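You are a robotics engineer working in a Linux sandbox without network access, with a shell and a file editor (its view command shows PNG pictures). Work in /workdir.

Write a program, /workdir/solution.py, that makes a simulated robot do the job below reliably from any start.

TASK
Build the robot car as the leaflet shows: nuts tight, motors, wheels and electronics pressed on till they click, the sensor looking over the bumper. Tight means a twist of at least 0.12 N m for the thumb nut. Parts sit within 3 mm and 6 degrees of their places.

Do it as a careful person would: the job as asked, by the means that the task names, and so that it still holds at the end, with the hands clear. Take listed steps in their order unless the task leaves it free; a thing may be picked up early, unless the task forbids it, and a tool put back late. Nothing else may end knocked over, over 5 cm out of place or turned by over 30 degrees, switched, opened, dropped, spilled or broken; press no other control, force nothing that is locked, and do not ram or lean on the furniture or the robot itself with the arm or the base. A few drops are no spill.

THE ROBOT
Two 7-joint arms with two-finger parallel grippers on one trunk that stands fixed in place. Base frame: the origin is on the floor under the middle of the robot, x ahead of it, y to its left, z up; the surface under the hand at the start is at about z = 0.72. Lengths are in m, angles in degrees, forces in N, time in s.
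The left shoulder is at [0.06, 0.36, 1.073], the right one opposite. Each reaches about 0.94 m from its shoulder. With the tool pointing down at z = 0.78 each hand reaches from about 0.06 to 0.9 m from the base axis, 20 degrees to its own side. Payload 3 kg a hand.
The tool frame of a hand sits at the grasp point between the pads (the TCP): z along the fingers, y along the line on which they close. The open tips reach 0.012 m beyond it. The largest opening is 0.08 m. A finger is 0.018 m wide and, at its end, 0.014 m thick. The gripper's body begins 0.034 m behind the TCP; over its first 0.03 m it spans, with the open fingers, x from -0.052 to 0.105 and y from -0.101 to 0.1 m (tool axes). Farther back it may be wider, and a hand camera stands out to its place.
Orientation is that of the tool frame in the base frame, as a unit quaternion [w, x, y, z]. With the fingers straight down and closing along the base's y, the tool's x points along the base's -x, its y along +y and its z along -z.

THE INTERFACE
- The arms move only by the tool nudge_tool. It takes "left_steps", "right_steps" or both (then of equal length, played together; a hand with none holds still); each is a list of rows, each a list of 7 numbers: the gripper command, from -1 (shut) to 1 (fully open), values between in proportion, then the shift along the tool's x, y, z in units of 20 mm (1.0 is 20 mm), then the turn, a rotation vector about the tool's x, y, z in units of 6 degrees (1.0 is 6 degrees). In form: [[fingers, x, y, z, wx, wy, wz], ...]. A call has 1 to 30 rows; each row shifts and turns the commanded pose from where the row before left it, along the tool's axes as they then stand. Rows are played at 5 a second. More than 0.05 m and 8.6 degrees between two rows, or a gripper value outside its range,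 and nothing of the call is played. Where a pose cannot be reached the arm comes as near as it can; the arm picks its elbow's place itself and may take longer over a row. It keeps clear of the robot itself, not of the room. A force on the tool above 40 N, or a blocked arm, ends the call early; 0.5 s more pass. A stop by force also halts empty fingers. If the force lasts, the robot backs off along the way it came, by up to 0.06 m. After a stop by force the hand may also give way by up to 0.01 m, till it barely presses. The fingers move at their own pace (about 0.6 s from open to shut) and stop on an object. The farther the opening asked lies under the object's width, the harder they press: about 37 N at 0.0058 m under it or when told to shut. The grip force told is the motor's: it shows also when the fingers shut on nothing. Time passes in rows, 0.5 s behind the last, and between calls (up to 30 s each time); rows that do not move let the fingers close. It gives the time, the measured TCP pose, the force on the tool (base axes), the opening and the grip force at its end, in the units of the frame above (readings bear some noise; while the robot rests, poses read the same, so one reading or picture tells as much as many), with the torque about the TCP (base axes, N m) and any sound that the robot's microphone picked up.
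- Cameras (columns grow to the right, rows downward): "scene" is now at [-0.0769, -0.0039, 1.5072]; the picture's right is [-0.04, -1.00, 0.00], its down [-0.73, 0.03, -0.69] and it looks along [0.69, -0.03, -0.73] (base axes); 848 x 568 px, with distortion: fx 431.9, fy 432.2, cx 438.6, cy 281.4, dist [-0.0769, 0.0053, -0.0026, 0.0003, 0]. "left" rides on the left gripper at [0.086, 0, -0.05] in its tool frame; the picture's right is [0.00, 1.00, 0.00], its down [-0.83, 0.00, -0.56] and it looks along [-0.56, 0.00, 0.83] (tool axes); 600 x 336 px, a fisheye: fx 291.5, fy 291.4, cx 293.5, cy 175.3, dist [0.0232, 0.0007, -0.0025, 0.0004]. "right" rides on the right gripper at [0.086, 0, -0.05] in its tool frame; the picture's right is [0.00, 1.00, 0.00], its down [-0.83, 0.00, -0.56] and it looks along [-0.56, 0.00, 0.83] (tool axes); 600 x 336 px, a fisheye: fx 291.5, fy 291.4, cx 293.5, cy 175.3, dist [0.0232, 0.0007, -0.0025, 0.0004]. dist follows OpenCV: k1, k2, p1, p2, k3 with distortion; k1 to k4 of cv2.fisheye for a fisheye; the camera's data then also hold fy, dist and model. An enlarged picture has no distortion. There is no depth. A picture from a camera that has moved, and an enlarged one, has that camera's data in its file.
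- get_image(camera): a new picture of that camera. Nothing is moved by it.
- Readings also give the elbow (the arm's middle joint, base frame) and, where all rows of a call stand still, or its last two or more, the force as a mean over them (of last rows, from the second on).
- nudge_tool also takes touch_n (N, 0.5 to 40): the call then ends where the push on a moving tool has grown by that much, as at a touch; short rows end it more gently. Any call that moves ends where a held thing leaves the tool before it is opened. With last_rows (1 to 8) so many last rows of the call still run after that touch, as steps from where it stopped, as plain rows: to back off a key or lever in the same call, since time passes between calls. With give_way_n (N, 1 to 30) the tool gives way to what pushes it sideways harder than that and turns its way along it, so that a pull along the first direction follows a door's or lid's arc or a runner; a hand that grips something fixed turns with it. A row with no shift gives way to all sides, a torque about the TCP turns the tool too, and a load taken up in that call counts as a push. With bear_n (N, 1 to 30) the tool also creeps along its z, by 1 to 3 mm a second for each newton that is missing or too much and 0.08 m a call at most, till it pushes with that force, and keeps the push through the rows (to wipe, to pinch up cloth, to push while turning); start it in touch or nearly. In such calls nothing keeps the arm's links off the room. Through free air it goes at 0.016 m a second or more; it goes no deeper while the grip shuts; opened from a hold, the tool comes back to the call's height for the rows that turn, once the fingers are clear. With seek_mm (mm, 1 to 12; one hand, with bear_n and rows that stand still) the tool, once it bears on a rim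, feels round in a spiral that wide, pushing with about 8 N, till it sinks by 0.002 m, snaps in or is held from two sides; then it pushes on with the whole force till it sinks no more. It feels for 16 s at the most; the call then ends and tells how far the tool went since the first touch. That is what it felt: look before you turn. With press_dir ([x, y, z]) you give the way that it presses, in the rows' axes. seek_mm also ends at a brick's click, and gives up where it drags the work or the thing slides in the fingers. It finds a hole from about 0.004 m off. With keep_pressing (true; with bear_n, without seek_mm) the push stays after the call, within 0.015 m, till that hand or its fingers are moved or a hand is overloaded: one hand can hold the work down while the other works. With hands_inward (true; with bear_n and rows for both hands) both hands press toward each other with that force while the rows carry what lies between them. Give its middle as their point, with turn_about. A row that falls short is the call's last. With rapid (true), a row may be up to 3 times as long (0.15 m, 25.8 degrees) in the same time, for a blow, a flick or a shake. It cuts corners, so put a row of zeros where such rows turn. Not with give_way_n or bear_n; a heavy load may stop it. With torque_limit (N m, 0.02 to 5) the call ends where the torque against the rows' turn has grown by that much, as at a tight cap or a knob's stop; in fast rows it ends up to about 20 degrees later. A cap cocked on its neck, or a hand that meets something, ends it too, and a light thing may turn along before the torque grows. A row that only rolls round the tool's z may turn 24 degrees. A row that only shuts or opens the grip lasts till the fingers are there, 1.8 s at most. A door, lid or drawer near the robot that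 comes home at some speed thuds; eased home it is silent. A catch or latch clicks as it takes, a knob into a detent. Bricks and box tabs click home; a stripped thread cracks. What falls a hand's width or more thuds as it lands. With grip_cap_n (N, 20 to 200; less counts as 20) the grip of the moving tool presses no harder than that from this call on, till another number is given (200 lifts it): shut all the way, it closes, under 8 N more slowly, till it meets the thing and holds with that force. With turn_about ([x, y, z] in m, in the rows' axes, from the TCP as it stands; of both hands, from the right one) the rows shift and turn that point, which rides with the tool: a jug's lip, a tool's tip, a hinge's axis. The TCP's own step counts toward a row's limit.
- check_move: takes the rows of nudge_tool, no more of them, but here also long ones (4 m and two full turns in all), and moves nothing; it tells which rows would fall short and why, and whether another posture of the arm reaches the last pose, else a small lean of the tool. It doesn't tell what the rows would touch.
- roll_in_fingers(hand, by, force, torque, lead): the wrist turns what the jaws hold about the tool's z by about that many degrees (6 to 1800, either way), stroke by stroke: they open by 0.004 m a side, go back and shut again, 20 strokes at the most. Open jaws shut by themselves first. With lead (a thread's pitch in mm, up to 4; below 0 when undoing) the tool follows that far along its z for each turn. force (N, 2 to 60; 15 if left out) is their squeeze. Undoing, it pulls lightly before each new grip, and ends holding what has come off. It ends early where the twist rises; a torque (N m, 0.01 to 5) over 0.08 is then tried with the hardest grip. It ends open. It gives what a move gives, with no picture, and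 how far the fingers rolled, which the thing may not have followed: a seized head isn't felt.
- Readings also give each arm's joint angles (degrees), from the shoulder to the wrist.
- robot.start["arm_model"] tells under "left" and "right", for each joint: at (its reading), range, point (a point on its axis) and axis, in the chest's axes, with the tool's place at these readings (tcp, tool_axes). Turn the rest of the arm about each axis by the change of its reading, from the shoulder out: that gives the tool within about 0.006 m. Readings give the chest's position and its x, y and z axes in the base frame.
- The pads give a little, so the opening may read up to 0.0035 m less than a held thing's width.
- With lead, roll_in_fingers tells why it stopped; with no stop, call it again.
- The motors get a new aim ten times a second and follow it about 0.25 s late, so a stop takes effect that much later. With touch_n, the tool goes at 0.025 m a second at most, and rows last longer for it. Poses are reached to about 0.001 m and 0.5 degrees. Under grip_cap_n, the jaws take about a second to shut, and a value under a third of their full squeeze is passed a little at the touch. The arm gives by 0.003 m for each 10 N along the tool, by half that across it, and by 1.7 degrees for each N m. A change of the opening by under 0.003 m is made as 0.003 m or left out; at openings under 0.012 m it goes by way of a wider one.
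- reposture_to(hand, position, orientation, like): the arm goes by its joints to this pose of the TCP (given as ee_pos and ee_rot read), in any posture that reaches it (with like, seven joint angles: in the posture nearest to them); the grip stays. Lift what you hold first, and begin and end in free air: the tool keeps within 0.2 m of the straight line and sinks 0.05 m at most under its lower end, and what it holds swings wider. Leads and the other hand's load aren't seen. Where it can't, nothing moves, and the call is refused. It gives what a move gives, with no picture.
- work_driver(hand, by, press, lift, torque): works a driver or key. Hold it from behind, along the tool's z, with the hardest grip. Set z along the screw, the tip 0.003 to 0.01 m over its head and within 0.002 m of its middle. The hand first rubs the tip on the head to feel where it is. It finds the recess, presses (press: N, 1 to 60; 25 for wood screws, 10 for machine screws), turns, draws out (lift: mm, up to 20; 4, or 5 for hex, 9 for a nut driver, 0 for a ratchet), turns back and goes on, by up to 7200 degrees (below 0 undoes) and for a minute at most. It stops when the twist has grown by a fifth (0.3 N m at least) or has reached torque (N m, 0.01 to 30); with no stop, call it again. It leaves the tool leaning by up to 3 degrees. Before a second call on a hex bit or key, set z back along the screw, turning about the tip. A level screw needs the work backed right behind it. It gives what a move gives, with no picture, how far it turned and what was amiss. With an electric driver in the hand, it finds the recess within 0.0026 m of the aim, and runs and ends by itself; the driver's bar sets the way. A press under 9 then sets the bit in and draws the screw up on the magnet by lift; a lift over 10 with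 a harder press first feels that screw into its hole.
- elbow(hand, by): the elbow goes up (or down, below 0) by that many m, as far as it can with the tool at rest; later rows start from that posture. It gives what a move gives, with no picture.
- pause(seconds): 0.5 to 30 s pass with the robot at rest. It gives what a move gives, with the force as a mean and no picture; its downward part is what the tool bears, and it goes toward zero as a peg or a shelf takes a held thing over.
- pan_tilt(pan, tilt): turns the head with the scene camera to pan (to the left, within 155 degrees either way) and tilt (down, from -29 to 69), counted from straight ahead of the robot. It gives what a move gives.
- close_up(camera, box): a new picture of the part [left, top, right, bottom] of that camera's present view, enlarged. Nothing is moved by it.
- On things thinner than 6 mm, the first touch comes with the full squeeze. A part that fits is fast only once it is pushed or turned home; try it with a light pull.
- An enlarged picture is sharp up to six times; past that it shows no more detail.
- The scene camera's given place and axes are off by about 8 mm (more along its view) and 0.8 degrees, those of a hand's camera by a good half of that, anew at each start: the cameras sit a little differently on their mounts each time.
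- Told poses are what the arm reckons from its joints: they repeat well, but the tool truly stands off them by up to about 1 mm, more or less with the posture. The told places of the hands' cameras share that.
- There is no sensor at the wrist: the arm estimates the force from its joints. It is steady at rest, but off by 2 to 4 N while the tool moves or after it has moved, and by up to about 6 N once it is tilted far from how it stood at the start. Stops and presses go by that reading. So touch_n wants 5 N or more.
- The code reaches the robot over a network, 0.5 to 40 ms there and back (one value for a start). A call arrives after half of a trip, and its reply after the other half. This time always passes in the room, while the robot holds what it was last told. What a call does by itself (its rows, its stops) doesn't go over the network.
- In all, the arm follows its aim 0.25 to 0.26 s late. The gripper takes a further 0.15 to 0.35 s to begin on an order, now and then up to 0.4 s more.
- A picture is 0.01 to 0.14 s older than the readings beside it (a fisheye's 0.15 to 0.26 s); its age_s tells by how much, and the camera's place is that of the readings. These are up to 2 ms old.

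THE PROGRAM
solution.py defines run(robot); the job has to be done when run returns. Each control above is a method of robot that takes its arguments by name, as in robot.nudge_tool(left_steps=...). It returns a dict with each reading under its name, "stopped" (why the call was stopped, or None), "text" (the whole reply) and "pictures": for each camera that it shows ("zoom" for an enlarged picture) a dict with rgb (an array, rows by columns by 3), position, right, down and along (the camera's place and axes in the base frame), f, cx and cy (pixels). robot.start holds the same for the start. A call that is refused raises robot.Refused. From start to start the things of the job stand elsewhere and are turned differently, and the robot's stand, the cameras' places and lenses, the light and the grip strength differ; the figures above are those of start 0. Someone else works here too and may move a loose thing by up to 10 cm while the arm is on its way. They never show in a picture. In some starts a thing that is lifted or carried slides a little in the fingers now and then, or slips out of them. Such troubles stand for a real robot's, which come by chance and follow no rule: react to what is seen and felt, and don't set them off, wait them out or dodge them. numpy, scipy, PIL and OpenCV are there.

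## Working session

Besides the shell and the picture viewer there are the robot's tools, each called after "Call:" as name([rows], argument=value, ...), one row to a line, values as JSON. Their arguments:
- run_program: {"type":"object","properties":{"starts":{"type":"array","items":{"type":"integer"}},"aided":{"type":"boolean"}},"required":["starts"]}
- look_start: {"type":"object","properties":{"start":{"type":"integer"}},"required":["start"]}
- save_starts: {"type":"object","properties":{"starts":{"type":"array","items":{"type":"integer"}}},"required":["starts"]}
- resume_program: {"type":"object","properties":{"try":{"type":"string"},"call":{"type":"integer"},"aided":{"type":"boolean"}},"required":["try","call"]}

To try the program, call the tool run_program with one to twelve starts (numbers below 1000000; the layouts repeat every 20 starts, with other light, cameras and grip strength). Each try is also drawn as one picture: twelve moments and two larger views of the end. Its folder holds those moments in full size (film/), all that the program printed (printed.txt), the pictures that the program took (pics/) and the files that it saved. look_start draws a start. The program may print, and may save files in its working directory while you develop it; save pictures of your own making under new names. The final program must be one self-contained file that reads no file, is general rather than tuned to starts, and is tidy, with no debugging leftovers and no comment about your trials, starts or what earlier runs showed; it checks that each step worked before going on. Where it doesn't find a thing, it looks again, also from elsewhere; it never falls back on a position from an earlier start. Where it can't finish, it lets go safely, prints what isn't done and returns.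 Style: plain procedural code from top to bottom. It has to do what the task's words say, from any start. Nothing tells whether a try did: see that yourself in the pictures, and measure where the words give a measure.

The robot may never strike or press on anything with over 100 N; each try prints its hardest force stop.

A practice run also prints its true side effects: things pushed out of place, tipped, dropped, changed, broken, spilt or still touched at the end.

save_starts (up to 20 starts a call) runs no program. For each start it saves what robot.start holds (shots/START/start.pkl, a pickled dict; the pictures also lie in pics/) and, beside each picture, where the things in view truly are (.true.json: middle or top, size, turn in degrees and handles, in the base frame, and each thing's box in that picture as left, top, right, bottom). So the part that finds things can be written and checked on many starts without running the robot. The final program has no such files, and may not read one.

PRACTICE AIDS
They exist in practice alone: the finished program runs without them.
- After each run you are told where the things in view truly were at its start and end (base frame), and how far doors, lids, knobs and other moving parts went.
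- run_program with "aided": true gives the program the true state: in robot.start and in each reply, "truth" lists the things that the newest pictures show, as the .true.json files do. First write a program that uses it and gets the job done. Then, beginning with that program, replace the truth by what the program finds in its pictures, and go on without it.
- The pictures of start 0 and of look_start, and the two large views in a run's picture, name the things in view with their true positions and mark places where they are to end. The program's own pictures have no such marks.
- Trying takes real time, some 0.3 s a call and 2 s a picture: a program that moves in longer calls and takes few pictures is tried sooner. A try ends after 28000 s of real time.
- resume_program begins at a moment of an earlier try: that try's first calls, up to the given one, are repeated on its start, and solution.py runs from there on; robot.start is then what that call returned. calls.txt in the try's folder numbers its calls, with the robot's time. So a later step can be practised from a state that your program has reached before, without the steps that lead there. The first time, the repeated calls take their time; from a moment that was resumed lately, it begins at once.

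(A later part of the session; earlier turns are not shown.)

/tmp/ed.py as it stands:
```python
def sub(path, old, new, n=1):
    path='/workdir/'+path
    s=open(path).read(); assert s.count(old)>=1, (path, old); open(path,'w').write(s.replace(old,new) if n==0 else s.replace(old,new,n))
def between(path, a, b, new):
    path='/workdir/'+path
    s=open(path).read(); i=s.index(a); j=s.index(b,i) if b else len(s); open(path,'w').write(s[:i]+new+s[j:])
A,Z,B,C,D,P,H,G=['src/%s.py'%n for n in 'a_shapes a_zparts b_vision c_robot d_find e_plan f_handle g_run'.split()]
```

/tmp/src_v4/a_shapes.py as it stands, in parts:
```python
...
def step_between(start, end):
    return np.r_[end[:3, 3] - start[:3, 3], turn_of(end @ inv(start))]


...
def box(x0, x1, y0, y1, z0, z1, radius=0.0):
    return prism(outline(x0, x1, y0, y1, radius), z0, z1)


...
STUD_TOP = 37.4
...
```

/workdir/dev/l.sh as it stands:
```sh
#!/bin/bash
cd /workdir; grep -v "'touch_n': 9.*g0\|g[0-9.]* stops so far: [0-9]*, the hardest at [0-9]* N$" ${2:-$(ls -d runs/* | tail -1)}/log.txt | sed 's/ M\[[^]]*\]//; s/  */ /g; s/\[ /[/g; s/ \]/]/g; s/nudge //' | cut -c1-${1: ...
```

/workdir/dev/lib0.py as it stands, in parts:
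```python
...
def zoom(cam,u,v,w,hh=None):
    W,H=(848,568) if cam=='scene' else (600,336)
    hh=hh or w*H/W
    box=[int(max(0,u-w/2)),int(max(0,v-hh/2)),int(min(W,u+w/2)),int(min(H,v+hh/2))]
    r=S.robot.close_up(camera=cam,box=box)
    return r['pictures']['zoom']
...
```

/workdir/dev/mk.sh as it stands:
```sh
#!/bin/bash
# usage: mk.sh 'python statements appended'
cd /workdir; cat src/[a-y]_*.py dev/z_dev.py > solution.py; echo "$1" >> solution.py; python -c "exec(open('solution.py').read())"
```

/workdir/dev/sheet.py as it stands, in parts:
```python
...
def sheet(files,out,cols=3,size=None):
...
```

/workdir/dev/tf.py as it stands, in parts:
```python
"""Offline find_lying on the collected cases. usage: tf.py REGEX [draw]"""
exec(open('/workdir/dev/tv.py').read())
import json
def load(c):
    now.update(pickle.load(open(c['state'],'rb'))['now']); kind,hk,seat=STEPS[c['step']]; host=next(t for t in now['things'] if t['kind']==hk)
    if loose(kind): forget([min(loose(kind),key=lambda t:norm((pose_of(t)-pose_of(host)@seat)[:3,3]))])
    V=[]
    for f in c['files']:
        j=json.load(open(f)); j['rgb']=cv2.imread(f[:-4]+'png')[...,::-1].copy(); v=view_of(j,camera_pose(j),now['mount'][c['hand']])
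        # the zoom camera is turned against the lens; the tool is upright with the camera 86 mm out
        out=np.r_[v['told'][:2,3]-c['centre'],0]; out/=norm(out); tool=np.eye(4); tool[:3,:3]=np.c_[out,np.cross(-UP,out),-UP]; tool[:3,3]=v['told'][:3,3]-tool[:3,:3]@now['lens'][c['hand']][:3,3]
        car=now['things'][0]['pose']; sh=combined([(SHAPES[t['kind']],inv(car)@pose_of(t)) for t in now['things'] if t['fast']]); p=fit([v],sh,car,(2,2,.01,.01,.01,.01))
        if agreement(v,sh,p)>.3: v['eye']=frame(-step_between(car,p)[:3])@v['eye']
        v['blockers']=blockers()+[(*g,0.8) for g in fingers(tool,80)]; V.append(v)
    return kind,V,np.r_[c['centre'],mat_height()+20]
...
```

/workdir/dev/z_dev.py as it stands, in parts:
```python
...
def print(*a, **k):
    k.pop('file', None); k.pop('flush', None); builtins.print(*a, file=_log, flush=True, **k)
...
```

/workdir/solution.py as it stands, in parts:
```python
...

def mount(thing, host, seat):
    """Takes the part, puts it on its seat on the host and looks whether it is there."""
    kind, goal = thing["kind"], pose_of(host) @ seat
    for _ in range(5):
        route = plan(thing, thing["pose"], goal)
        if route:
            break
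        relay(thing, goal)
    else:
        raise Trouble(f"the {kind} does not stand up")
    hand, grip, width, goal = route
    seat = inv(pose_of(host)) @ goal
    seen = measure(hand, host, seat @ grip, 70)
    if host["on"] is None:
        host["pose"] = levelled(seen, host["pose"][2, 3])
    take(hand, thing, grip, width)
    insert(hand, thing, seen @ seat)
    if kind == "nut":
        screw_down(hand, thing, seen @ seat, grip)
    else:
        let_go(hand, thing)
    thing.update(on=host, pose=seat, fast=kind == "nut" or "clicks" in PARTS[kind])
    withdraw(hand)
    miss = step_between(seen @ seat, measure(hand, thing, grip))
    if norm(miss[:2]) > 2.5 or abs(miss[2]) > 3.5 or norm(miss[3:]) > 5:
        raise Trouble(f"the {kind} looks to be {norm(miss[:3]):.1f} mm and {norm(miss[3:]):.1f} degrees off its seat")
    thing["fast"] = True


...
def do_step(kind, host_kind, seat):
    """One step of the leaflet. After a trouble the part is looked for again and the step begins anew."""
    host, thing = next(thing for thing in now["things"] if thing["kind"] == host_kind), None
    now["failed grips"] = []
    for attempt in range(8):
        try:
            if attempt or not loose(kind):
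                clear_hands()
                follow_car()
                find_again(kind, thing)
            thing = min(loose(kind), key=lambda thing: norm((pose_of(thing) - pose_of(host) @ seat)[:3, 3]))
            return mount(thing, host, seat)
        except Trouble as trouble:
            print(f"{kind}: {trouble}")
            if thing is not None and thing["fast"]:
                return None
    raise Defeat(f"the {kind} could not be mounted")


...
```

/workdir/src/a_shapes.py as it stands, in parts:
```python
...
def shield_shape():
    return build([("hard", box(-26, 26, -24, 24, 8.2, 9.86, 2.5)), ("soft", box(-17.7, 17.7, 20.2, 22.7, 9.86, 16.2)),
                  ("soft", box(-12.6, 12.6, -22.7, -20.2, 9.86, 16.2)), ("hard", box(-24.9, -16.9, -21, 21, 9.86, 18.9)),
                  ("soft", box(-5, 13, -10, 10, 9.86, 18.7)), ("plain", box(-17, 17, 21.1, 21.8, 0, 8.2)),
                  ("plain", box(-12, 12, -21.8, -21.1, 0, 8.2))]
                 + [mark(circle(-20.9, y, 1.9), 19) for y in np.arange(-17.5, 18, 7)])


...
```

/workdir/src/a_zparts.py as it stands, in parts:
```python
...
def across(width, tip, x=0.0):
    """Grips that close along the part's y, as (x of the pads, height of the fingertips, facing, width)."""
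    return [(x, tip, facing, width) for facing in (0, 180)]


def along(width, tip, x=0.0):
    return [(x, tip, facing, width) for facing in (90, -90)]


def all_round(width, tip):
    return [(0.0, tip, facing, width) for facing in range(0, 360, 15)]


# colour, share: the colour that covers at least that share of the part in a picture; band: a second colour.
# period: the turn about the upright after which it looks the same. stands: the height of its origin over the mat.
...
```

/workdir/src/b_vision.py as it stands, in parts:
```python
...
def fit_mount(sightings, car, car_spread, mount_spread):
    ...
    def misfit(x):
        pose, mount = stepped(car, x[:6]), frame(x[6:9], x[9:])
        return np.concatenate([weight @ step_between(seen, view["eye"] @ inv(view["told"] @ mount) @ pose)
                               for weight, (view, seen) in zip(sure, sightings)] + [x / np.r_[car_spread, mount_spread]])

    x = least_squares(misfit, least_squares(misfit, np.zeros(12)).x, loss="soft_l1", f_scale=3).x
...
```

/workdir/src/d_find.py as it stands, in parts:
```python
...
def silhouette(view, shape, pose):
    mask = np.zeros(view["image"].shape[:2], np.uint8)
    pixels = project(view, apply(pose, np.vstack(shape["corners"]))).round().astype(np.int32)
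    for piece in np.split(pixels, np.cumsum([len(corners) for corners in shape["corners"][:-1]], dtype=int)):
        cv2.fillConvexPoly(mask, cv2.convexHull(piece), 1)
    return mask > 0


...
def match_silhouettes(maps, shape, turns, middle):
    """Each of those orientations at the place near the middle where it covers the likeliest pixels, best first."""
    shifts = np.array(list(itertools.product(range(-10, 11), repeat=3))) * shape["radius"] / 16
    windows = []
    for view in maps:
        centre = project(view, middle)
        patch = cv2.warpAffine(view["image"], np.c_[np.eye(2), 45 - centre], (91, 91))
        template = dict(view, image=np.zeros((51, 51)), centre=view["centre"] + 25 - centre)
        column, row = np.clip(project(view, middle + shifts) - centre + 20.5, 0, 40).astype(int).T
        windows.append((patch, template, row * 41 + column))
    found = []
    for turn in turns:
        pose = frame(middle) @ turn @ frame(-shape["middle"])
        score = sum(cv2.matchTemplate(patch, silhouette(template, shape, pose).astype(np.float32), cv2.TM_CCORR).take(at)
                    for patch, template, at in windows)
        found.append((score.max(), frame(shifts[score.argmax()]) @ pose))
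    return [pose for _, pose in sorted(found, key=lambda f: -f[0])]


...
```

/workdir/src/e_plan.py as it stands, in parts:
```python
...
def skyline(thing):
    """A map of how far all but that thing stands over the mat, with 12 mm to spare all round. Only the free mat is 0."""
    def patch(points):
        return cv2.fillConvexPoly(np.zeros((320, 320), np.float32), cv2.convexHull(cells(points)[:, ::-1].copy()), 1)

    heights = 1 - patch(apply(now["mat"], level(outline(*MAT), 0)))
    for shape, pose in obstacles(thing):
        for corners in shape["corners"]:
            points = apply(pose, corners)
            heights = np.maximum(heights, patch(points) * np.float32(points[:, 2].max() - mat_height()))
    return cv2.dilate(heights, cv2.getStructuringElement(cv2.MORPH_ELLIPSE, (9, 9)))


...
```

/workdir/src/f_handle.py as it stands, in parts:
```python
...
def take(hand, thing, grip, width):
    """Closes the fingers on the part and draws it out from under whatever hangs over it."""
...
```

```bash
cd /workdir; cat > /tmp/e.py <<'E'
exec(open('/tmp/ed.py').read())
sub(A,'''("soft", box(-12.6, 12.6, -22.7, -20.2, 9.86, 16.2)), ("hard", box(-24.9, -16.9, -21, 21, 9.86, 18.9)),
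                  ("soft", box(-5, 13, -10, 10, 9.86, 18.7)), ("plain", box(-17, 17, 21.1, 21.8, 0, 8.2)),
                  ("plain", box(-12, 12, -21.8, -21.1, 0, 8.2))]''','''("soft", box(-12.6, 12.6, -22.7, -20.2, 9.86, 16.2)), ("soft", box(-5, 13, -10, 10, 9.86, 18.7)),
                  ("hard", box(-24.9, -16.9, -21, 21, 9.86, 18.9)), ("plain", box(-17, 17, 21.1, 21.8, 0, 8.2)),
                  ("plain", box(-12, 12, -21.8, -21.1, 0, 8.2))]''')
between(Z,'# colour, share','COUNT =','''# colour, share: the colour that covers at least that share of the part in a picture; band: a colour that must show
# too; also: one that may. period: the turn about the upright after which it looks the same. stands: the height of its
# origin over the mat. lead: how far it goes from where it first meets the car to its seat. rests: how far short of the
# seat it stays under a light push. clicks: it is pressed from there till it clicks. holder: what it waits in or on.
MOTOR = dict(colour="yellow", share=0.25, period=360, stands=0, lead=5.6, rests=1.5, clicks=True,
             grips=along(61.2, 7) + across(18.9, 7) + across(18.9, 14, -5))
PARTS = {
    "chassis": dict(colour="red", also="blue", period=360),  # the colours of its marks
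    "deck": dict(colour="white", share=0.5, period=360, stands=0, lead=11.4, rests=0, grips=across(56, 1.2)),
    "wheel": dict(colour="black", also="yellow", share=0.5, period=180, stands=33, lead=10, rests=1.5, clicks=True,
                  grips=along(66, -7), holder="cradle"),
    "battery": dict(colour="blue", share=0.3, period=180, stands=0, lead=5.5, rests=0,
                    grips=along(37.4, 7) + across(67.8, 7)),
    "board": dict(colour="green", also="black", share=0.2, period=360, stands=7.4, lead=5, rests=1.5, clicks=True,
                  grips=across(48, -0.5) + across(47.5, 2), holder="block"),
    "shield": dict(colour="purple", also="black", share=0.08, period=360, stands=0, lead=5.5, rests=1.3, clicks=True,
                   grips=across(45.4, 10.8)),
    "bumper": dict(colour="black", share=0.6, period=180, stands=0, lead=8.8, rests=0, grips=along(13, 2.5)),
    "red motor": dict(MOTOR, band="red"),
    "blue motor": dict(MOTOR, band="blue"),
    "servo": dict(colour="blue", share=0.4, period=360, stands=0, lead=6.6, rests=1.5, clicks=True,
                  grips=across(12, 9) + along(31.6, 12.8)),
    "sensor": dict(colour="white", also="blue", share=0.1, period=360, stands=0, lead=5, rests=1.2, clicks=True,
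                   grips=across(46.8, 12, 2)),
    "spacer": dict(colour="black", share=0.6, period=1, stands=0, lead=STUD_TOP, rests=0, grips=all_round(12.2, 12),
                   holder="peg"),
    "nut": dict(colour="brass", share=0.25, period=1, stands=0, lead=8.6, rests=6, grips=all_round(17.7, 3)),
}
''')
sub(B,'''        return np.concatenate([weight @ step_between(seen, view["eye"] @ inv(view["told"] @ mount) @ pose)
                               for weight, (view, seen) in zip(sure, sightings)] + [x / np.r_[car_spread, mount_spread]])
''','''        misses = [weight @ step_between(seen, view["eye"] @ inv(view["told"] @ mount) @ pose)
                  for weight, (view, seen) in zip(sure, sightings)]
        return np.concatenate(misses + [x / np.r_[car_spread, mount_spread]])
''')
sub(D,'''        score = sum(cv2.matchTemplate(patch, silhouette(template, shape, pose).astype(np.float32), cv2.TM_CCORR).take(at)
''','''        score = sum(cv2.matchTemplate(patch, np.float32(silhouette(template, shape, pose)), cv2.TM_CCORR).take(at)
''')
sub(P,'''    """A map of how far all but that thing stands over the mat, with 12 mm to spare all round. Only the free mat is 0."""''','''    """A map of how far all but that thing stands over the mat, with 12 mm to spare. Only the free mat is 0."""''')
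E
python /tmp/e.py; awk 'length>120{print FILENAME": "FNR": "length}' src/*.py; cat src/[a-y]_*.py > /tmp/final.py; python -m pyflakes /tmp/final.py; python - <<'E'
import ast,re
s=open('/tmp/final.py').read(); t=ast.parse(s)
names=[n.name for n in t.body if isinstance(n,ast.FunctionDef)]+[x.id for n in t.body if isinstance(n,ast.Assign) for x in n.targets if isinstance(x,ast.Name)]
print([n for n in names if len(re.findall(r'\b'+n+r'\b',s))<2], len(s.splitlines()))
for f in ast.walk(t):
    if isinstance(f,ast.FunctionDef):
        st={x.id for x in ast.walk(f) if isinstance(x,ast.Name) and isinstance(x.ctx,ast.Store)}|{a.arg for a in f.args.args}; ld={x.id for x in ast.walk(f) if isinstance(x,ast.Name) and isinstance(x.ctx,ast.Load)}
        if st-ld-{'_'}: print(f.name,'unused',st-ld-{'_'})
        if st&set(names): print(f.name,'shadows',st&set(names))
E
ls runs/039_start78 runs/039_start78/film; cat runs/039_start78/printed.txt | head; cat dev/l.sh
```

```text
[] 1764
view_of shadows {'mount'}
hidden shadows {'enter'}
visible_edges shadows {'gap'}
edge_maps shadows {'along', 'across'}
edge_matches shadows {'row'}
search shadows {'row'}
fit_mount shadows {'mount'}
stretch shadows {'along'}
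likely_places shadows {'row'}
match_silhouettes shadows {'row'}
grip_pose shadows {'roll'}
stacked shadows {'take'}
misfit shadows {'mount'}
runs/039_start78:
calls.txt
film
film.png
log.txt
ov
pics
printed.txt
solution.py
state_0.pkl
state_1.pkl
state_10.pkl
state_15.pkl
state_16.pkl
state_17.pkl
state_18.pkl
state_19.pkl
state_2.pkl
state_3.pkl
state_4.pkl
state_5.pkl
state_6.pkl
state_7.pkl
state_8.pkl
state_9.pkl

runs/039_start78/film:
00_0s.png
01_51s.png
02_109s.png
03_181s.png
04_293s.png
05_466s.png
06_650s.png
07_929s.png
08_1147s.png
09_1447s.png
10_1716s.png
11_2061s.png
#!/bin/bash
cd /workdir; grep -v "'touch_n': 9.*g0\|g[0-9.]* stops so far: [0-9]*, the hardest at [0-9]* N$" ${2:-$(ls -d runs/* | tail -1)}/log.txt | sed 's/ M\[[^]]*\]//; s/  */ /g; s/\[ /[/g; s/ \]/]/g; s/nudge //' | cut -c1-${1:-150}
python3.13: No module named pyflakes
```

```bash
cd /workdir; (python dev/tl.py '^z' 0 > /tmp/o1.txt 2>&1 & python dev/tl.py '^z' 5 > /tmp/o2.txt 2>&1; wait); cat /tmp/o1.txt /tmp/o2.txt
```

```text
z100 mat [-24.4   0.3  -0. ]  []  [] low servo 0.52 false deck 0.53 gone [] 16s
z101 mat [-24.4   0.4  -0. ]  []  [] low servo 0.48 false deck 0.51 gone [] 16s
z102 mat [-24.5   0.2  -0. ]  []  [] low servo 0.55 false deck 0.56 gone [] 16s
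z103 mat [-24.6   0.4  -0. ]  []  [] low servo 0.48 false board 0.48 gone [] 19s
z104 mat [-24.4   0.3   0. ]  []  [] low servo 0.56 false board 0.56 gone [] 18s
z105 mat [-24.4   0.5   0. ]  []  [] low servo 0.52 false wheel 0.60 gone [] 17s
z106 mat [-24.3   0.4   0.1]  []  [] low servo 0.46 false wheel 0.59 gone [] 17s
z107 mat [-24.6   0.3   0. ]  []  [] low servo 0.50 false deck 0.52 gone [] 16s
z108 mat [-24.3   0.5   0. ]  []  [] low servo 0.44 false deck 0.47 gone [] 15s
z109 mat [-24.4   0.4  -0. ]  []  [] low servo 0.44 false wheel 0.57 gone [] 15s
z110 mat [-24.4   0.5   0. ]  []  [] low servo 0.45 false deck 0.49 gone [] 16s
z111 mat [-24.5   0.4  -0. ]  []  [] low servo 0.48 false deck 0.50 gone [] 15s
z8   []  [] low servo 0.53 false deck 0.56 gone [] 16s
z64   []  [] low servo 0.47 false deck 0.52 gone [] 16s
z67   []  [] low servo 0.51 false deck 0.51 gone [] 16s
z69   []  [] low blue motor 0.53 false wheel 0.55 gone [] 16s
z70   []  [] low servo 0.52 false wheel 0.54 gone [] 14s
z71   []  [] low blue motor 0.53 false wheel 0.58 gone [] 14s
z72 mat [-24.4   0.3  -0.1]  []  [] low servo 0.53 false wheel 0.59 gone [] 15s
z76 mat [-24.1   0.4  -0. ]  []  [] low blue motor 0.51 false wheel 0.50 gone [] 16s
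z100 mat [-24.5   0.3  -0. ]  []  [] low servo 0.53 false wheel 0.62 gone [] 16s
z101 mat [-24.4   0.4  -0. ]  []  [] low servo 0.45 false deck 0.49 gone [] 17s
z102 mat [-24.3   0.1  -0.1]  []  [] low servo 0.47 false wheel 0.57 gone [] 17s
z103 mat [-24.6   0.4  -0.1]  []  [] low servo 0.49 false board 0.49 gone [] 19s
z104 mat [-24.6   0.3  -0. ]  []  [] low servo 0.45 false wheel 0.54 gone [] 17s
z105 mat [-24.3   0.5   0. ]  []  [] low servo 0.43 false wheel 0.47 gone [] 18s
z106 mat [-24.6   0.2   0. ]  []  [] low servo 0.43 false wheel 0.52 gone [] 17s
z107 mat [-24.6   0.2  -0. ]  []  [] low blue motor 0.52 false deck 0.50 gone [] 18s
z108 mat [-24.    0.5   0. ]  []  [] low servo 0.42 false wheel 0.48 gone [] 18s
z109 mat [-24.5   0.5  -0. ]  []  [] low servo 0.41 false wheel 0.53 gone [] 16s
z110 mat [-24.4   0.5  -0. ]  []  [] low servo 0.43 false wheel 0.55 gone [] 16s
z111 mat [-24.6   0.3   0. ]  []  [] low servo 0.41 false deck 0.50 gone [] 15s
z8   []  [] low servo 0.50 false deck 0.53 gone [] 16s
z64   []  [] low servo 0.39 false deck 0.49 gone [] 17s
z67   []  [] low servo 0.45 false deck 0.49 gone [] 17s
z69   []  [] low blue motor 0.51 false wheel 0.55 gone [] 17s
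z70   []  [] low servo 0.45 false deck 0.48 gone [] 15s
z71   []  [] low servo 0.49 false wheel 0.54 gone [] 16s
z72 mat [-24.5   0.5  -0. ]  []  [] low blue motor 0.40 false wheel 0.49 gone [] 18s
z76 mat [-24.2   0.4  -0. ]  []  [] low blue motor 0.43 false deck 0.43 gone [] 17s
```

```bash
cd /workdir; cat > /tmp/e.py <<'E'
exec(open('/tmp/ed.py').read())
import re,ast
def rename(path,func,old,new):
    s=open('/workdir/'+path).read(); f=next(n for n in ast.parse(s).body if isinstance(n,ast.FunctionDef) and n.name==func); L=s.split('\n')
    spots=sorted({(x.lineno,x.col_offset) for x in ast.walk(f) if (isinstance(x,ast.Name) and x.id==old) or (isinstance(x,ast.arg) and x.arg==old)},reverse=True)
    for l,c in spots: L[l-1]=L[l-1][:c]+new+L[l-1][c+len(old):]
    open('/workdir/'+path,'w').write('\n'.join(L))
rename(B,'hidden','enter','entry'); rename(B,'hidden','leave','exit_'); rename(B,'hidden','exit_','leave')
rename(B,'visible_edges','gap','spacing'); rename(B,'edge_maps','along','slope'); rename(B,'edge_maps','across','right')
for p,f in ((B,'edge_matches'),(B,'search'),(D,'likely_places'),(D,'match_silhouettes')): rename(p,f,'row','rows'); rename(p,f,'column','columns')
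rename(C,'stretch','along','ahead'); rename(P,'grip_pose','roll','rolled'); rename(A,'combined','take','pick')
sub(H,'def mount(thing','def mount_part(thing'); sub(G,'return mount(thing','return mount_part(thing')
sub(B,'''    xx, xy, yy = (cv2.GaussianBlur((a * b).sum(2), (0, 0), 0.8) for a, b in ((right, right), (right, down),
                                                                             (down, down)))''','''    xx, xy, yy = (cv2.GaussianBlur(pair.sum(2), (0, 0), 0.8) for pair in (right * right, right * down, down * down))''')
E
python /tmp/e.py; awk 'length>120{print FILENAME": "FNR": "length}' src/*.py; grep -n "roll=" src/*.py; cp -r src /tmp/src_v5; cat src/[a-y]_*.py > solution.py; python -c "exec(open('solution.py').read())"; python dev/tl.py '^z100' 0;  python dev/tf.py 038.78.0379; grep -n -iE "start [0-9]|trial|run [0-9]|debug" solution.py
```

```text
z100 mat [-24.4   0.3  -0. ]  []  [] low servo 0.52 false deck 0.53 gone [] 15s
038.78.0379 nut near [-65.  17.] at [-91.  18.  20.] up [0.1 0.  1. ] [0.61, 0.58, 0.55] 19s
```

Call:
run_program(starts=[1000,1001,1005,1006,1014,1016])

```text
start 1000: the program ran to its end; ended at 1771 s after 798 calls; force stops 0; side effects: none; picture: runs/041_start1000/film.png
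truly, at the start (base frame, m): battery pack middle [0.672, 0.195, 0.749], turned -90.0 degrees; bumper bar middle [0.527, 0.165, 0.747], turned -90.0 degrees; upper deck middle [0.595, -0.328, 0.749], turned -90.0 degrees; deck spacer middle [0.672, 0.115, 0.753], turned -90.0 degrees; deck spacer middle [0.642, 0.07, 0.753], turned -90.0 degrees; deck spacer middle [0.612, 0.115, 0.753], turned -90.0 degrees; deck spacer middle [0.582, 0.07, 0.753], turned -90.0 degrees; red banded motor middle [0.762, 0.125, 0.751], turned -90.0 degrees; car wheel middle [0.761, 0.208, 0.773], turned 180.0 degrees; blue banded motor middle [0.762, -0.245, 0.751], turned -90.0 degrees; car wheel middle [0.761, -0.328, 0.773], turned 0.0 degrees; thumb nut middle [0.535, 0.018, 0.745], turned -90.0 degrees; thumb nut middle [0.535, -0.034, 0.745], turned -90.0 degrees; thumb nut middle [0.535, -0.086, 0.745], turned -90.0 degrees; thumb nut middle [0.535, -0.138, 0.745], turned -90.0 degrees; control board middle [0.652, -0.23, 0.752], turned -90.0 degrees
truly, at the end (base frame, m): battery pack middle [0.651, -0.06, 0.777], turned -90.0 degrees; bumper bar middle [0.594, -0.06, 0.775], turned -90.0 degrees; upper deck middle [0.688, -0.06, 0.803], turned -90.0 degrees; deck spacer middle [0.76, -0.079, 0.781], turned -88.0 degrees; deck spacer middle [0.76, -0.04, 0.781], turned -76.0 degrees; deck spacer middle [0.616, -0.079, 0.781], turned -32.0 degrees; deck spacer middle [0.616, -0.04, 0.781], turned -33.0 degrees; red banded motor middle [0.73, -0.022, 0.779], turned -90.0 degrees; car wheel middle [0.71, 0.005, 0.779], turned 4.0 degrees; blue banded motor middle [0.73, -0.098, 0.779], turned -90.0 degrees; car wheel middle [0.71, -0.124, 0.779], turned 1.0 degrees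; thumb nut middle [0.616, -0.041, 0.803], turned 50.0 degrees; thumb nut middle [0.76, -0.041, 0.803], turned 128.0 degrees; thumb nut middle [0.76, -0.079, 0.803], turned 153.0 degrees; thumb nut middle [0.616, -0.079, 0.803], turned 151.0 degrees; control board middle [0.714, -0.06, 0.812], turned -91.0 degrees
the right hand did not feel the chassis; looking again

start 1001: the program ran to its end; ended at 1803 s after 788 calls; force stops 0; side effects: none; picture: runs/041_start1001/film.png
truly, at the start (base frame, m): battery pack middle [0.622, 0.145, 0.749], turned -90.0 degrees; bumper bar middle [0.477, 0.115, 0.747], turned -90.0 degrees; upper deck middle [0.545, -0.378, 0.749], turned -90.0 degrees; deck spacer middle [0.622, 0.065, 0.753], turned -90.0 degrees; deck spacer middle [0.592, 0.02, 0.753], turned -90.0 degrees; deck spacer middle [0.562, 0.065, 0.753], turned -90.0 degrees; deck spacer middle [0.532, 0.02, 0.753], turned -90.0 degrees; red banded motor middle [0.712, 0.075, 0.751], turned -90.0 degrees; car wheel middle [0.711, 0.158, 0.773], turned -180.0 degrees; blue banded motor middle [0.712, -0.295, 0.751], turned -90.0 degrees; car wheel middle [0.711, -0.378, 0.773], turned 0.0 degrees; thumb nut middle [0.485, -0.032, 0.745], turned -90.0 degrees; thumb nut middle [0.485, -0.084, 0.745], turned -90.0 degrees; thumb nut middle [0.485, -0.136, 0.745], turned -90.0 degrees; thumb nut middle [0.485, -0.188, 0.745], turned -90.0 degrees; control board middle [0.602, -0.28, 0.752], turned -90.0 degrees
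truly, at the end (base frame, m): battery pack middle [0.6, -0.11, 0.777], turned -90.0 degrees; bumper bar middle [0.544, -0.11, 0.775], turned -90.0 degrees; upper deck middle [0.638, -0.109, 0.803], turned -90.0 degrees; deck spacer middle [0.71, -0.128, 0.781], turned -110.0 degrees; deck spacer middle [0.71, -0.09, 0.781], turned -61.0 degrees; deck spacer middle [0.566, -0.129, 0.781], turned -161.0 degrees; deck spacer middle [0.566, -0.091, 0.781], turned -168.0 degrees; red banded motor middle [0.679, -0.071, 0.779], turned -90.0 degrees; car wheel middle [0.66, -0.045, 0.779], turned 179.0 degrees; blue banded motor middle [0.68, -0.147, 0.779], turned -90.0 degrees; car wheel middle [0.66, -0.174, 0.779], turned 1.0 degrees; thumb nut middle [0.566, -0.091, 0.803], turned 136.0 degrees; thumb nut middle [0.71, -0.09, 0.803], turned 134.0 degrees; thumb nut middle [0.71, -0.128, 0.803], turned 171.0 degrees; thumb nut middle [0.566, -0.129, 0.803], turned 169.0 degrees; control board middle [0.664, -0.11, 0.812], turned -90.0 degrees
battery: the battery slipped out of the fingers

start 1005: the program ran to its end; ended at 1965 s after 847 calls; force stops 1, the hardest at 40 N; side effects: none; picture: runs/041_start1005/film.png
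truly, at the start (base frame, m): battery pack middle [0.622, 0.195, 0.749], turned -90.0 degrees; bumper bar middle [0.477, 0.165, 0.747], turned -90.0 degrees; upper deck middle [0.545, -0.328, 0.749], turned -90.0 degrees; deck spacer middle [0.622, 0.115, 0.753], turned -90.0 degrees; deck spacer middle [0.592, 0.07, 0.753], turned -90.0 degrees; deck spacer middle [0.562, 0.115, 0.753], turned -90.0 degrees; deck spacer middle [0.532, 0.07, 0.753], turned -90.0 degrees; red banded motor middle [0.712, 0.125, 0.751], turned -90.0 degrees; car wheel middle [0.711, 0.208, 0.773], turned -180.0 degrees; blue banded motor middle [0.712, -0.245, 0.751], turned -90.0 degrees; car wheel middle [0.711, -0.328, 0.773], turned 0.0 degrees; thumb nut middle [0.485, 0.018, 0.745], turned -90.0 degrees; thumb nut middle [0.485, -0.034, 0.745], turned -90.0 degrees; thumb nut middle [0.485, -0.086, 0.745], turned -90.0 degrees; thumb nut middle [0.485, -0.138, 0.745], turned -90.0 degrees; control board middle [0.602, -0.23, 0.752], turned -90.0 degrees
truly, at the end (base frame, m): battery pack middle [0.604, -0.058, 0.777], turned -90.0 degrees; bumper bar middle [0.547, -0.058, 0.775], turned -90.0 degrees; upper deck middle [0.64, -0.058, 0.803], turned -91.0 degrees; deck spacer middle [0.713, -0.077, 0.781], turned -106.0 degrees; deck spacer middle [0.713, -0.039, 0.781], turned -94.0 degrees; deck spacer middle [0.569, -0.077, 0.781], turned -31.0 degrees; deck spacer middle [0.569, -0.039, 0.781], turned -31.0 degrees; red banded motor middle [0.682, -0.02, 0.779], turned -90.0 degrees; car wheel middle [0.662, 0.007, 0.779], turned 179.0 degrees; blue banded motor middle [0.682, -0.096, 0.779], turned -90.0 degrees; car wheel middle [0.662, -0.122, 0.779], turned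 51.0 degrees; thumb nut middle [0.568, -0.077, 0.803], turned -27.0 degrees; thumb nut middle [0.712, -0.039, 0.803], turned 132.0 degrees; thumb nut middle [0.712, -0.077, 0.803], turned 171.0 degrees; thumb nut middle [0.568, -0.039, 0.803], turned 80.0 degrees; control board middle [0.667, -0.058, 0.812], turned -91.0 degrees
nut: the nut is not where it was
sensor: the sensor slipped out of the fingers

start 1006: the program ran to its end; ended at 1852 s after 822 calls; force stops 1, the hardest at 40 N; side effects: none; picture: runs/041_start1006/film.png
truly, at the start (base frame, m): battery pack middle [0.522, 0.295, 0.749], turned -90.0 degrees; bumper bar middle [0.377, 0.265, 0.747], turned -90.0 degrees; upper deck middle [0.445, -0.228, 0.749], turned -90.0 degrees; deck spacer middle [0.522, 0.215, 0.753], turned -90.0 degrees; deck spacer middle [0.492, 0.17, 0.753], turned -90.0 degrees; deck spacer middle [0.462, 0.215, 0.753], turned -90.0 degrees; deck spacer middle [0.432, 0.17, 0.753], turned -90.0 degrees; red banded motor middle [0.612, 0.225, 0.751], turned -90.0 degrees; car wheel middle [0.611, 0.308, 0.773], turned -180.0 degrees; blue banded motor middle [0.612, -0.145, 0.751], turned -90.0 degrees; car wheel middle [0.611, -0.228, 0.773], turned 0.0 degrees; thumb nut middle [0.385, 0.118, 0.745], turned -90.0 degrees; thumb nut middle [0.385, 0.066, 0.745], turned -90.0 degrees; thumb nut middle [0.385, 0.014, 0.745], turned -90.0 degrees; thumb nut middle [0.385, -0.038, 0.745], turned -90.0 degrees; control board middle [0.502, -0.13, 0.752], turned -90.0 degrees
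truly, at the end (base frame, m): battery pack middle [0.499, 0.04, 0.777], turned 90.0 degrees; bumper bar middle [0.443, 0.04, 0.775], turned -90.0 degrees; upper deck middle [0.537, 0.041, 0.803], turned -90.0 degrees; deck spacer middle [0.61, 0.022, 0.781], turned -120.0 degrees; deck spacer middle [0.61, 0.06, 0.781], turned -89.0 degrees; deck spacer middle [0.466, 0.022, 0.781], turned -45.0 degrees; deck spacer middle [0.466, 0.06, 0.781], turned -28.0 degrees; red banded motor middle [0.579, 0.079, 0.779], turned -90.0 degrees; car wheel middle [0.56, 0.105, 0.779], turned 2.0 degrees; blue banded motor middle [0.579, 0.003, 0.779], turned -90.0 degrees; car wheel middle [0.56, -0.024, 0.779], turned 1.0 degrees; thumb nut middle [0.466, 0.059, 0.803], turned -8.0 degrees; thumb nut middle [0.61, 0.06, 0.803], turned -44.0 degrees; thumb nut middle [0.61, 0.022, 0.803], turned -15.0 degrees; thumb nut middle [0.466, 0.021, 0.803], turned -36.0 degrees; control board middle [0.564, 0.041, 0.812], turned -90.0 degrees
battery: the battery slipped out of the fingers
nut: the nut slipped out of the fingers

start 1014: the program ran to its end; ended at 1759 s after 770 calls; force stops 0; side effects: none; picture: runs/041_start1014/film.png
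truly, at the start (base frame, m): battery pack middle [0.622, 0.245, 0.749], turned -90.0 degrees; bumper bar middle [0.477, 0.215, 0.747], turned -90.0 degrees; upper deck middle [0.545, -0.278, 0.749], turned -90.0 degrees; deck spacer middle [0.622, 0.165, 0.753], turned -90.0 degrees; deck spacer middle [0.592, 0.12, 0.753], turned -90.0 degrees; deck spacer middle [0.562, 0.165, 0.753], turned -90.0 degrees; deck spacer middle [0.532, 0.12, 0.753], turned -90.0 degrees; red banded motor middle [0.712, 0.175, 0.751], turned -90.0 degrees; car wheel middle [0.711, 0.258, 0.773], turned 180.0 degrees; blue banded motor middle [0.712, -0.195, 0.751], turned -90.0 degrees; car wheel middle [0.711, -0.278, 0.773], turned 0.0 degrees; thumb nut middle [0.485, 0.068, 0.745], turned -90.0 degrees; thumb nut middle [0.485, 0.016, 0.745], turned -90.0 degrees; thumb nut middle [0.485, -0.036, 0.745], turned -90.0 degrees; thumb nut middle [0.485, -0.088, 0.745], turned -90.0 degrees; control board middle [0.602, -0.18, 0.752], turned -90.0 degrees
truly, at the end (base frame, m): battery pack middle [0.599, -0.01, 0.777], turned -89.0 degrees; bumper bar middle [0.544, -0.011, 0.775], turned -89.0 degrees; upper deck middle [0.637, -0.01, 0.803], turned -90.0 degrees; deck spacer middle [0.71, -0.029, 0.781], turned -118.0 degrees; deck spacer middle [0.71, 0.009, 0.781], turned -88.0 degrees; deck spacer middle [0.566, -0.03, 0.781], turned -46.0 degrees; deck spacer middle [0.565, 0.009, 0.781], turned -35.0 degrees; red banded motor middle [0.679, 0.028, 0.779], turned -90.0 degrees; car wheel middle [0.659, 0.055, 0.779], turned 180.0 degrees; blue banded motor middle [0.68, -0.048, 0.779], turned -90.0 degrees; car wheel middle [0.66, -0.074, 0.779], turned 1.0 degrees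; thumb nut middle [0.566, 0.009, 0.803], turned -109.0 degrees; thumb nut middle [0.71, 0.01, 0.803], turned -123.0 degrees; thumb nut middle [0.71, -0.028, 0.803], turned 163.0 degrees; thumb nut middle [0.566, -0.029, 0.803], turned 152.0 degrees; control board middle [0.663, -0.01, 0.812], turned -90.0 degrees

start 1016: the program ran to its end; ended at 1741 s after 787 calls; force stops 2, the hardest at 40 N; side effects: none; picture: runs/041_start1016/film.png
truly, at the start (base frame, m): battery pack middle [0.672, 0.095, 0.749], turned -90.0 degrees; bumper bar middle [0.527, 0.065, 0.747], turned -90.0 degrees; upper deck middle [0.595, -0.428, 0.749], turned -90.0 degrees; deck spacer middle [0.672, 0.015, 0.753], turned -90.0 degrees; deck spacer middle [0.642, -0.03, 0.753], turned -90.0 degrees; deck spacer middle [0.612, 0.015, 0.753], turned -90.0 degrees; deck spacer middle [0.582, -0.03, 0.753], turned -90.0 degrees; red banded motor middle [0.762, 0.025, 0.751], turned -90.0 degrees; car wheel middle [0.761, 0.108, 0.773], turned -180.0 degrees; blue banded motor middle [0.762, -0.345, 0.751], turned -90.0 degrees; car wheel middle [0.761, -0.428, 0.773], turned 0.0 degrees; thumb nut middle [0.535, -0.082, 0.745], turned -90.0 degrees; thumb nut middle [0.535, -0.134, 0.745], turned -90.0 degrees; thumb nut middle [0.535, -0.186, 0.745], turned -90.0 degrees; thumb nut middle [0.535, -0.238, 0.745], turned -90.0 degrees; control board middle [0.652, -0.33, 0.752], turned -90.0 degrees
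truly, at the end (base frame, m): battery pack middle [0.65, -0.16, 0.777], turned -89.0 degrees; bumper bar middle [0.594, -0.16, 0.775], turned -90.0 degrees; upper deck middle [0.688, -0.16, 0.803], turned -90.0 degrees; deck spacer middle [0.76, -0.178, 0.781], turned -106.0 degrees; deck spacer middle [0.76, -0.14, 0.781], turned -72.0 degrees; deck spacer middle [0.616, -0.179, 0.781], turned 164.0 degrees; deck spacer middle [0.616, -0.141, 0.781], turned -151.0 degrees; red banded motor middle [0.73, -0.121, 0.779], turned -89.0 degrees; car wheel middle [0.709, -0.095, 0.779], turned -179.0 degrees; blue banded motor middle [0.73, -0.197, 0.779], turned -90.0 degrees; car wheel middle [0.71, -0.224, 0.779], turned 0.0 degrees; thumb nut middle [0.616, -0.141, 0.803], turned 52.0 degrees; thumb nut middle [0.76, -0.14, 0.803], turned -130.0 degrees; thumb nut middle [0.76, -0.178, 0.803], turned 170.0 degrees; thumb nut middle [0.616, -0.179, 0.803], turned 172.0 degrees; control board middle [0.714, -0.16, 0.812], turned -90.0 degrees
spacer: the spacer slipped out of the fingers
```

```bash
cd /workdir; du -sh runs/041_start1000; python -c "
from PIL import Image
im=Image.open('runs/041_start1005/film.png'); print(im.size)"; ls runs/041_start1005/ runs/041_start1005/film; for s in 1005 1006 1016; do grep -n -iE "stop|force" runs/041_start$s/calls.txt | head -5; done; sed -n 1,5p runs/041_start1005/calls.txt
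```

```text
83M	runs/041_start1000
(1280, 1000)
runs/041_start1005/:
calls.txt
film
film.png
pics
printed.txt
solution.py

runs/041_start1005/film:
00_0s.png
01_51s.png
02_112s.png
03_186s.png
04_298s.png
05_467s.png
06_651s.png
07_908s.png
08_1125s.png
09_1386s.png
10_1622s.png
11_1965s.png
1 2.8 s nudge_tool
2 5.5 s nudge_tool
3 5.5 s get_image
4 5.7 s close_up
5 12.2 s nudge_tool
```

View /workdir/runs/041_start1005/film.png

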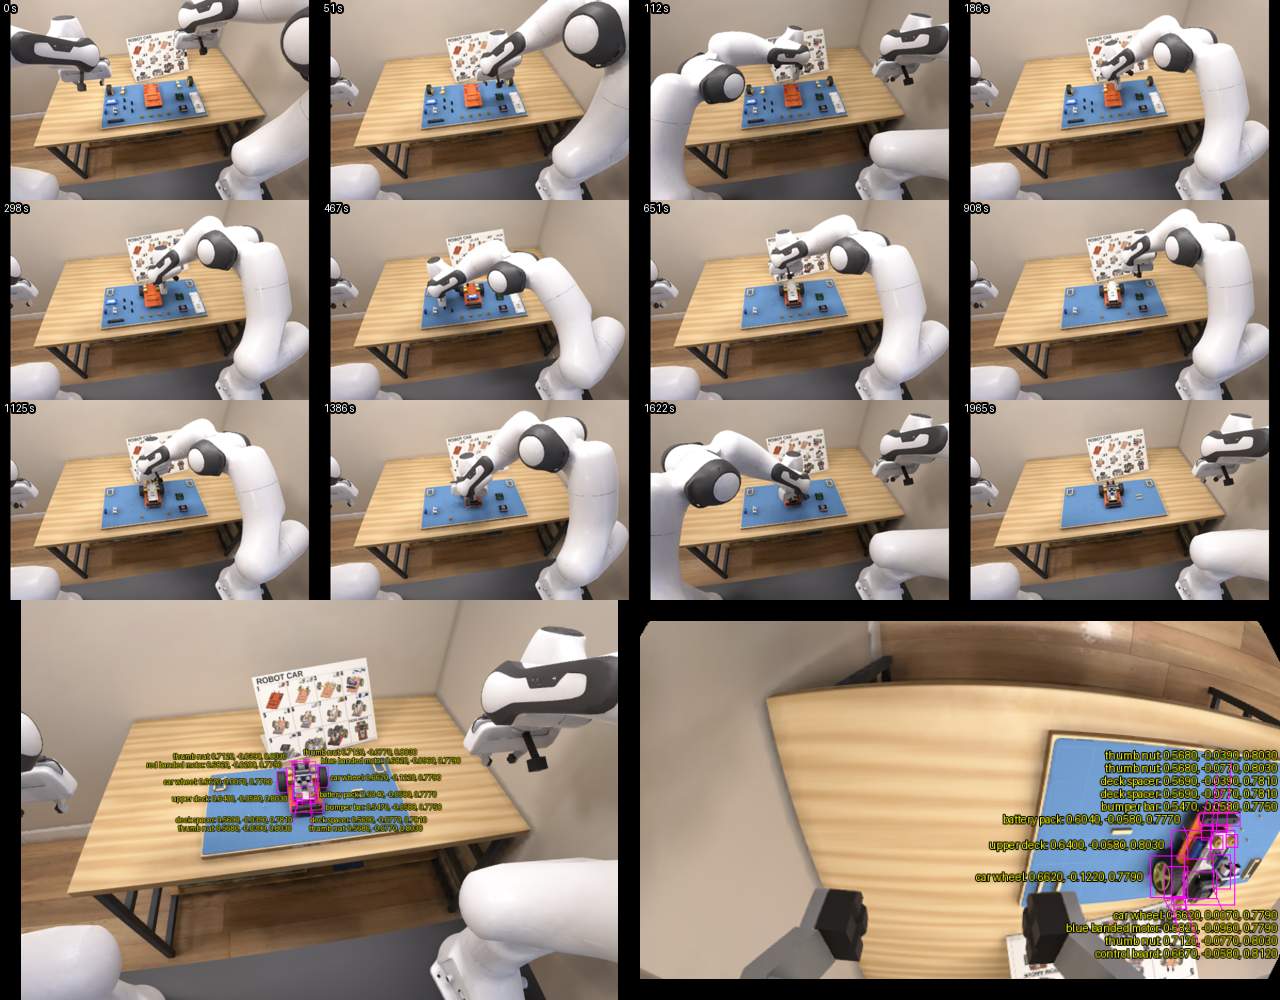

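```bash
cd /workdir; cat > dev/last.sh <<'E'
#!/bin/bash
# usage: last.sh RUNNUMBER  -> sheet of each try's last-but-one close-up
cd /workdir; python dev/sheet.py /tmp/s.png ${2:-3} ${3:-420} $(for r in runs/$1_*; do ls $r/pics/*zoom.png | sort -V | tail -2 | head -1; done)
E
chmod +x dev/last.sh; dev/last.sh 041; ls runs/041_start1005/pics | head -8; cat dev/sheet.py
```

```text
000_left.json
000_left.png
000_right.json
000_right.png
000_scene.json
000_scene.png
004_scene.json
004_scene.png
import sys
from PIL import Image, ImageDraw
def sheet(files,out,cols=3,size=None):
    ims=[Image.open(f).convert('RGB') for f in files]
    if size: ims=[im.resize((size,int(im.height*size/im.width)),Image.LANCZOS) for im in ims]
    W=max(i.width for i in ims);H=max(i.height for i in ims)
    o=Image.new('RGB',(W*cols,H*((len(ims)+cols-1)//cols)))
    for i,im in enumerate(ims):
        o.paste(im,((i%cols)*W,(i//cols)*H))
        ImageDraw.Draw(o).text(((i%cols)*W+3,(i//cols)*H+3),'/'.join(files[i].split('/')[-3::2]) if files[i].count('/')>1 else files[i],fill=(255,255,0))
    o.save(out)
if __name__=='__main__':
    sheet(sys.argv[4:],sys.argv[1],int(sys.argv[2]),int(sys.argv[3]) or None)
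```

View /tmp/s.png

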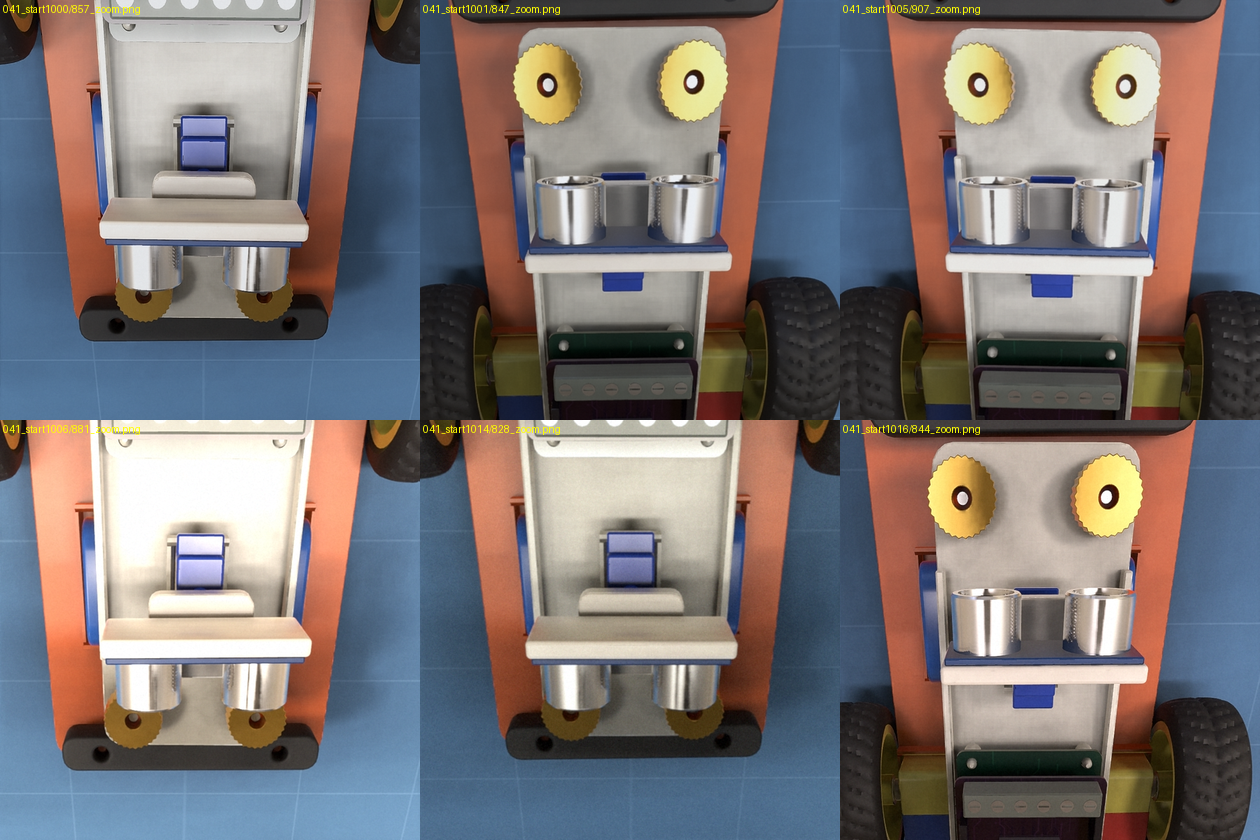

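```bash
cd /workdir; cp solution.py /tmp/final_v5.py; dev/mk.sh 'KEEP=True'
```

```text
(no output)
```

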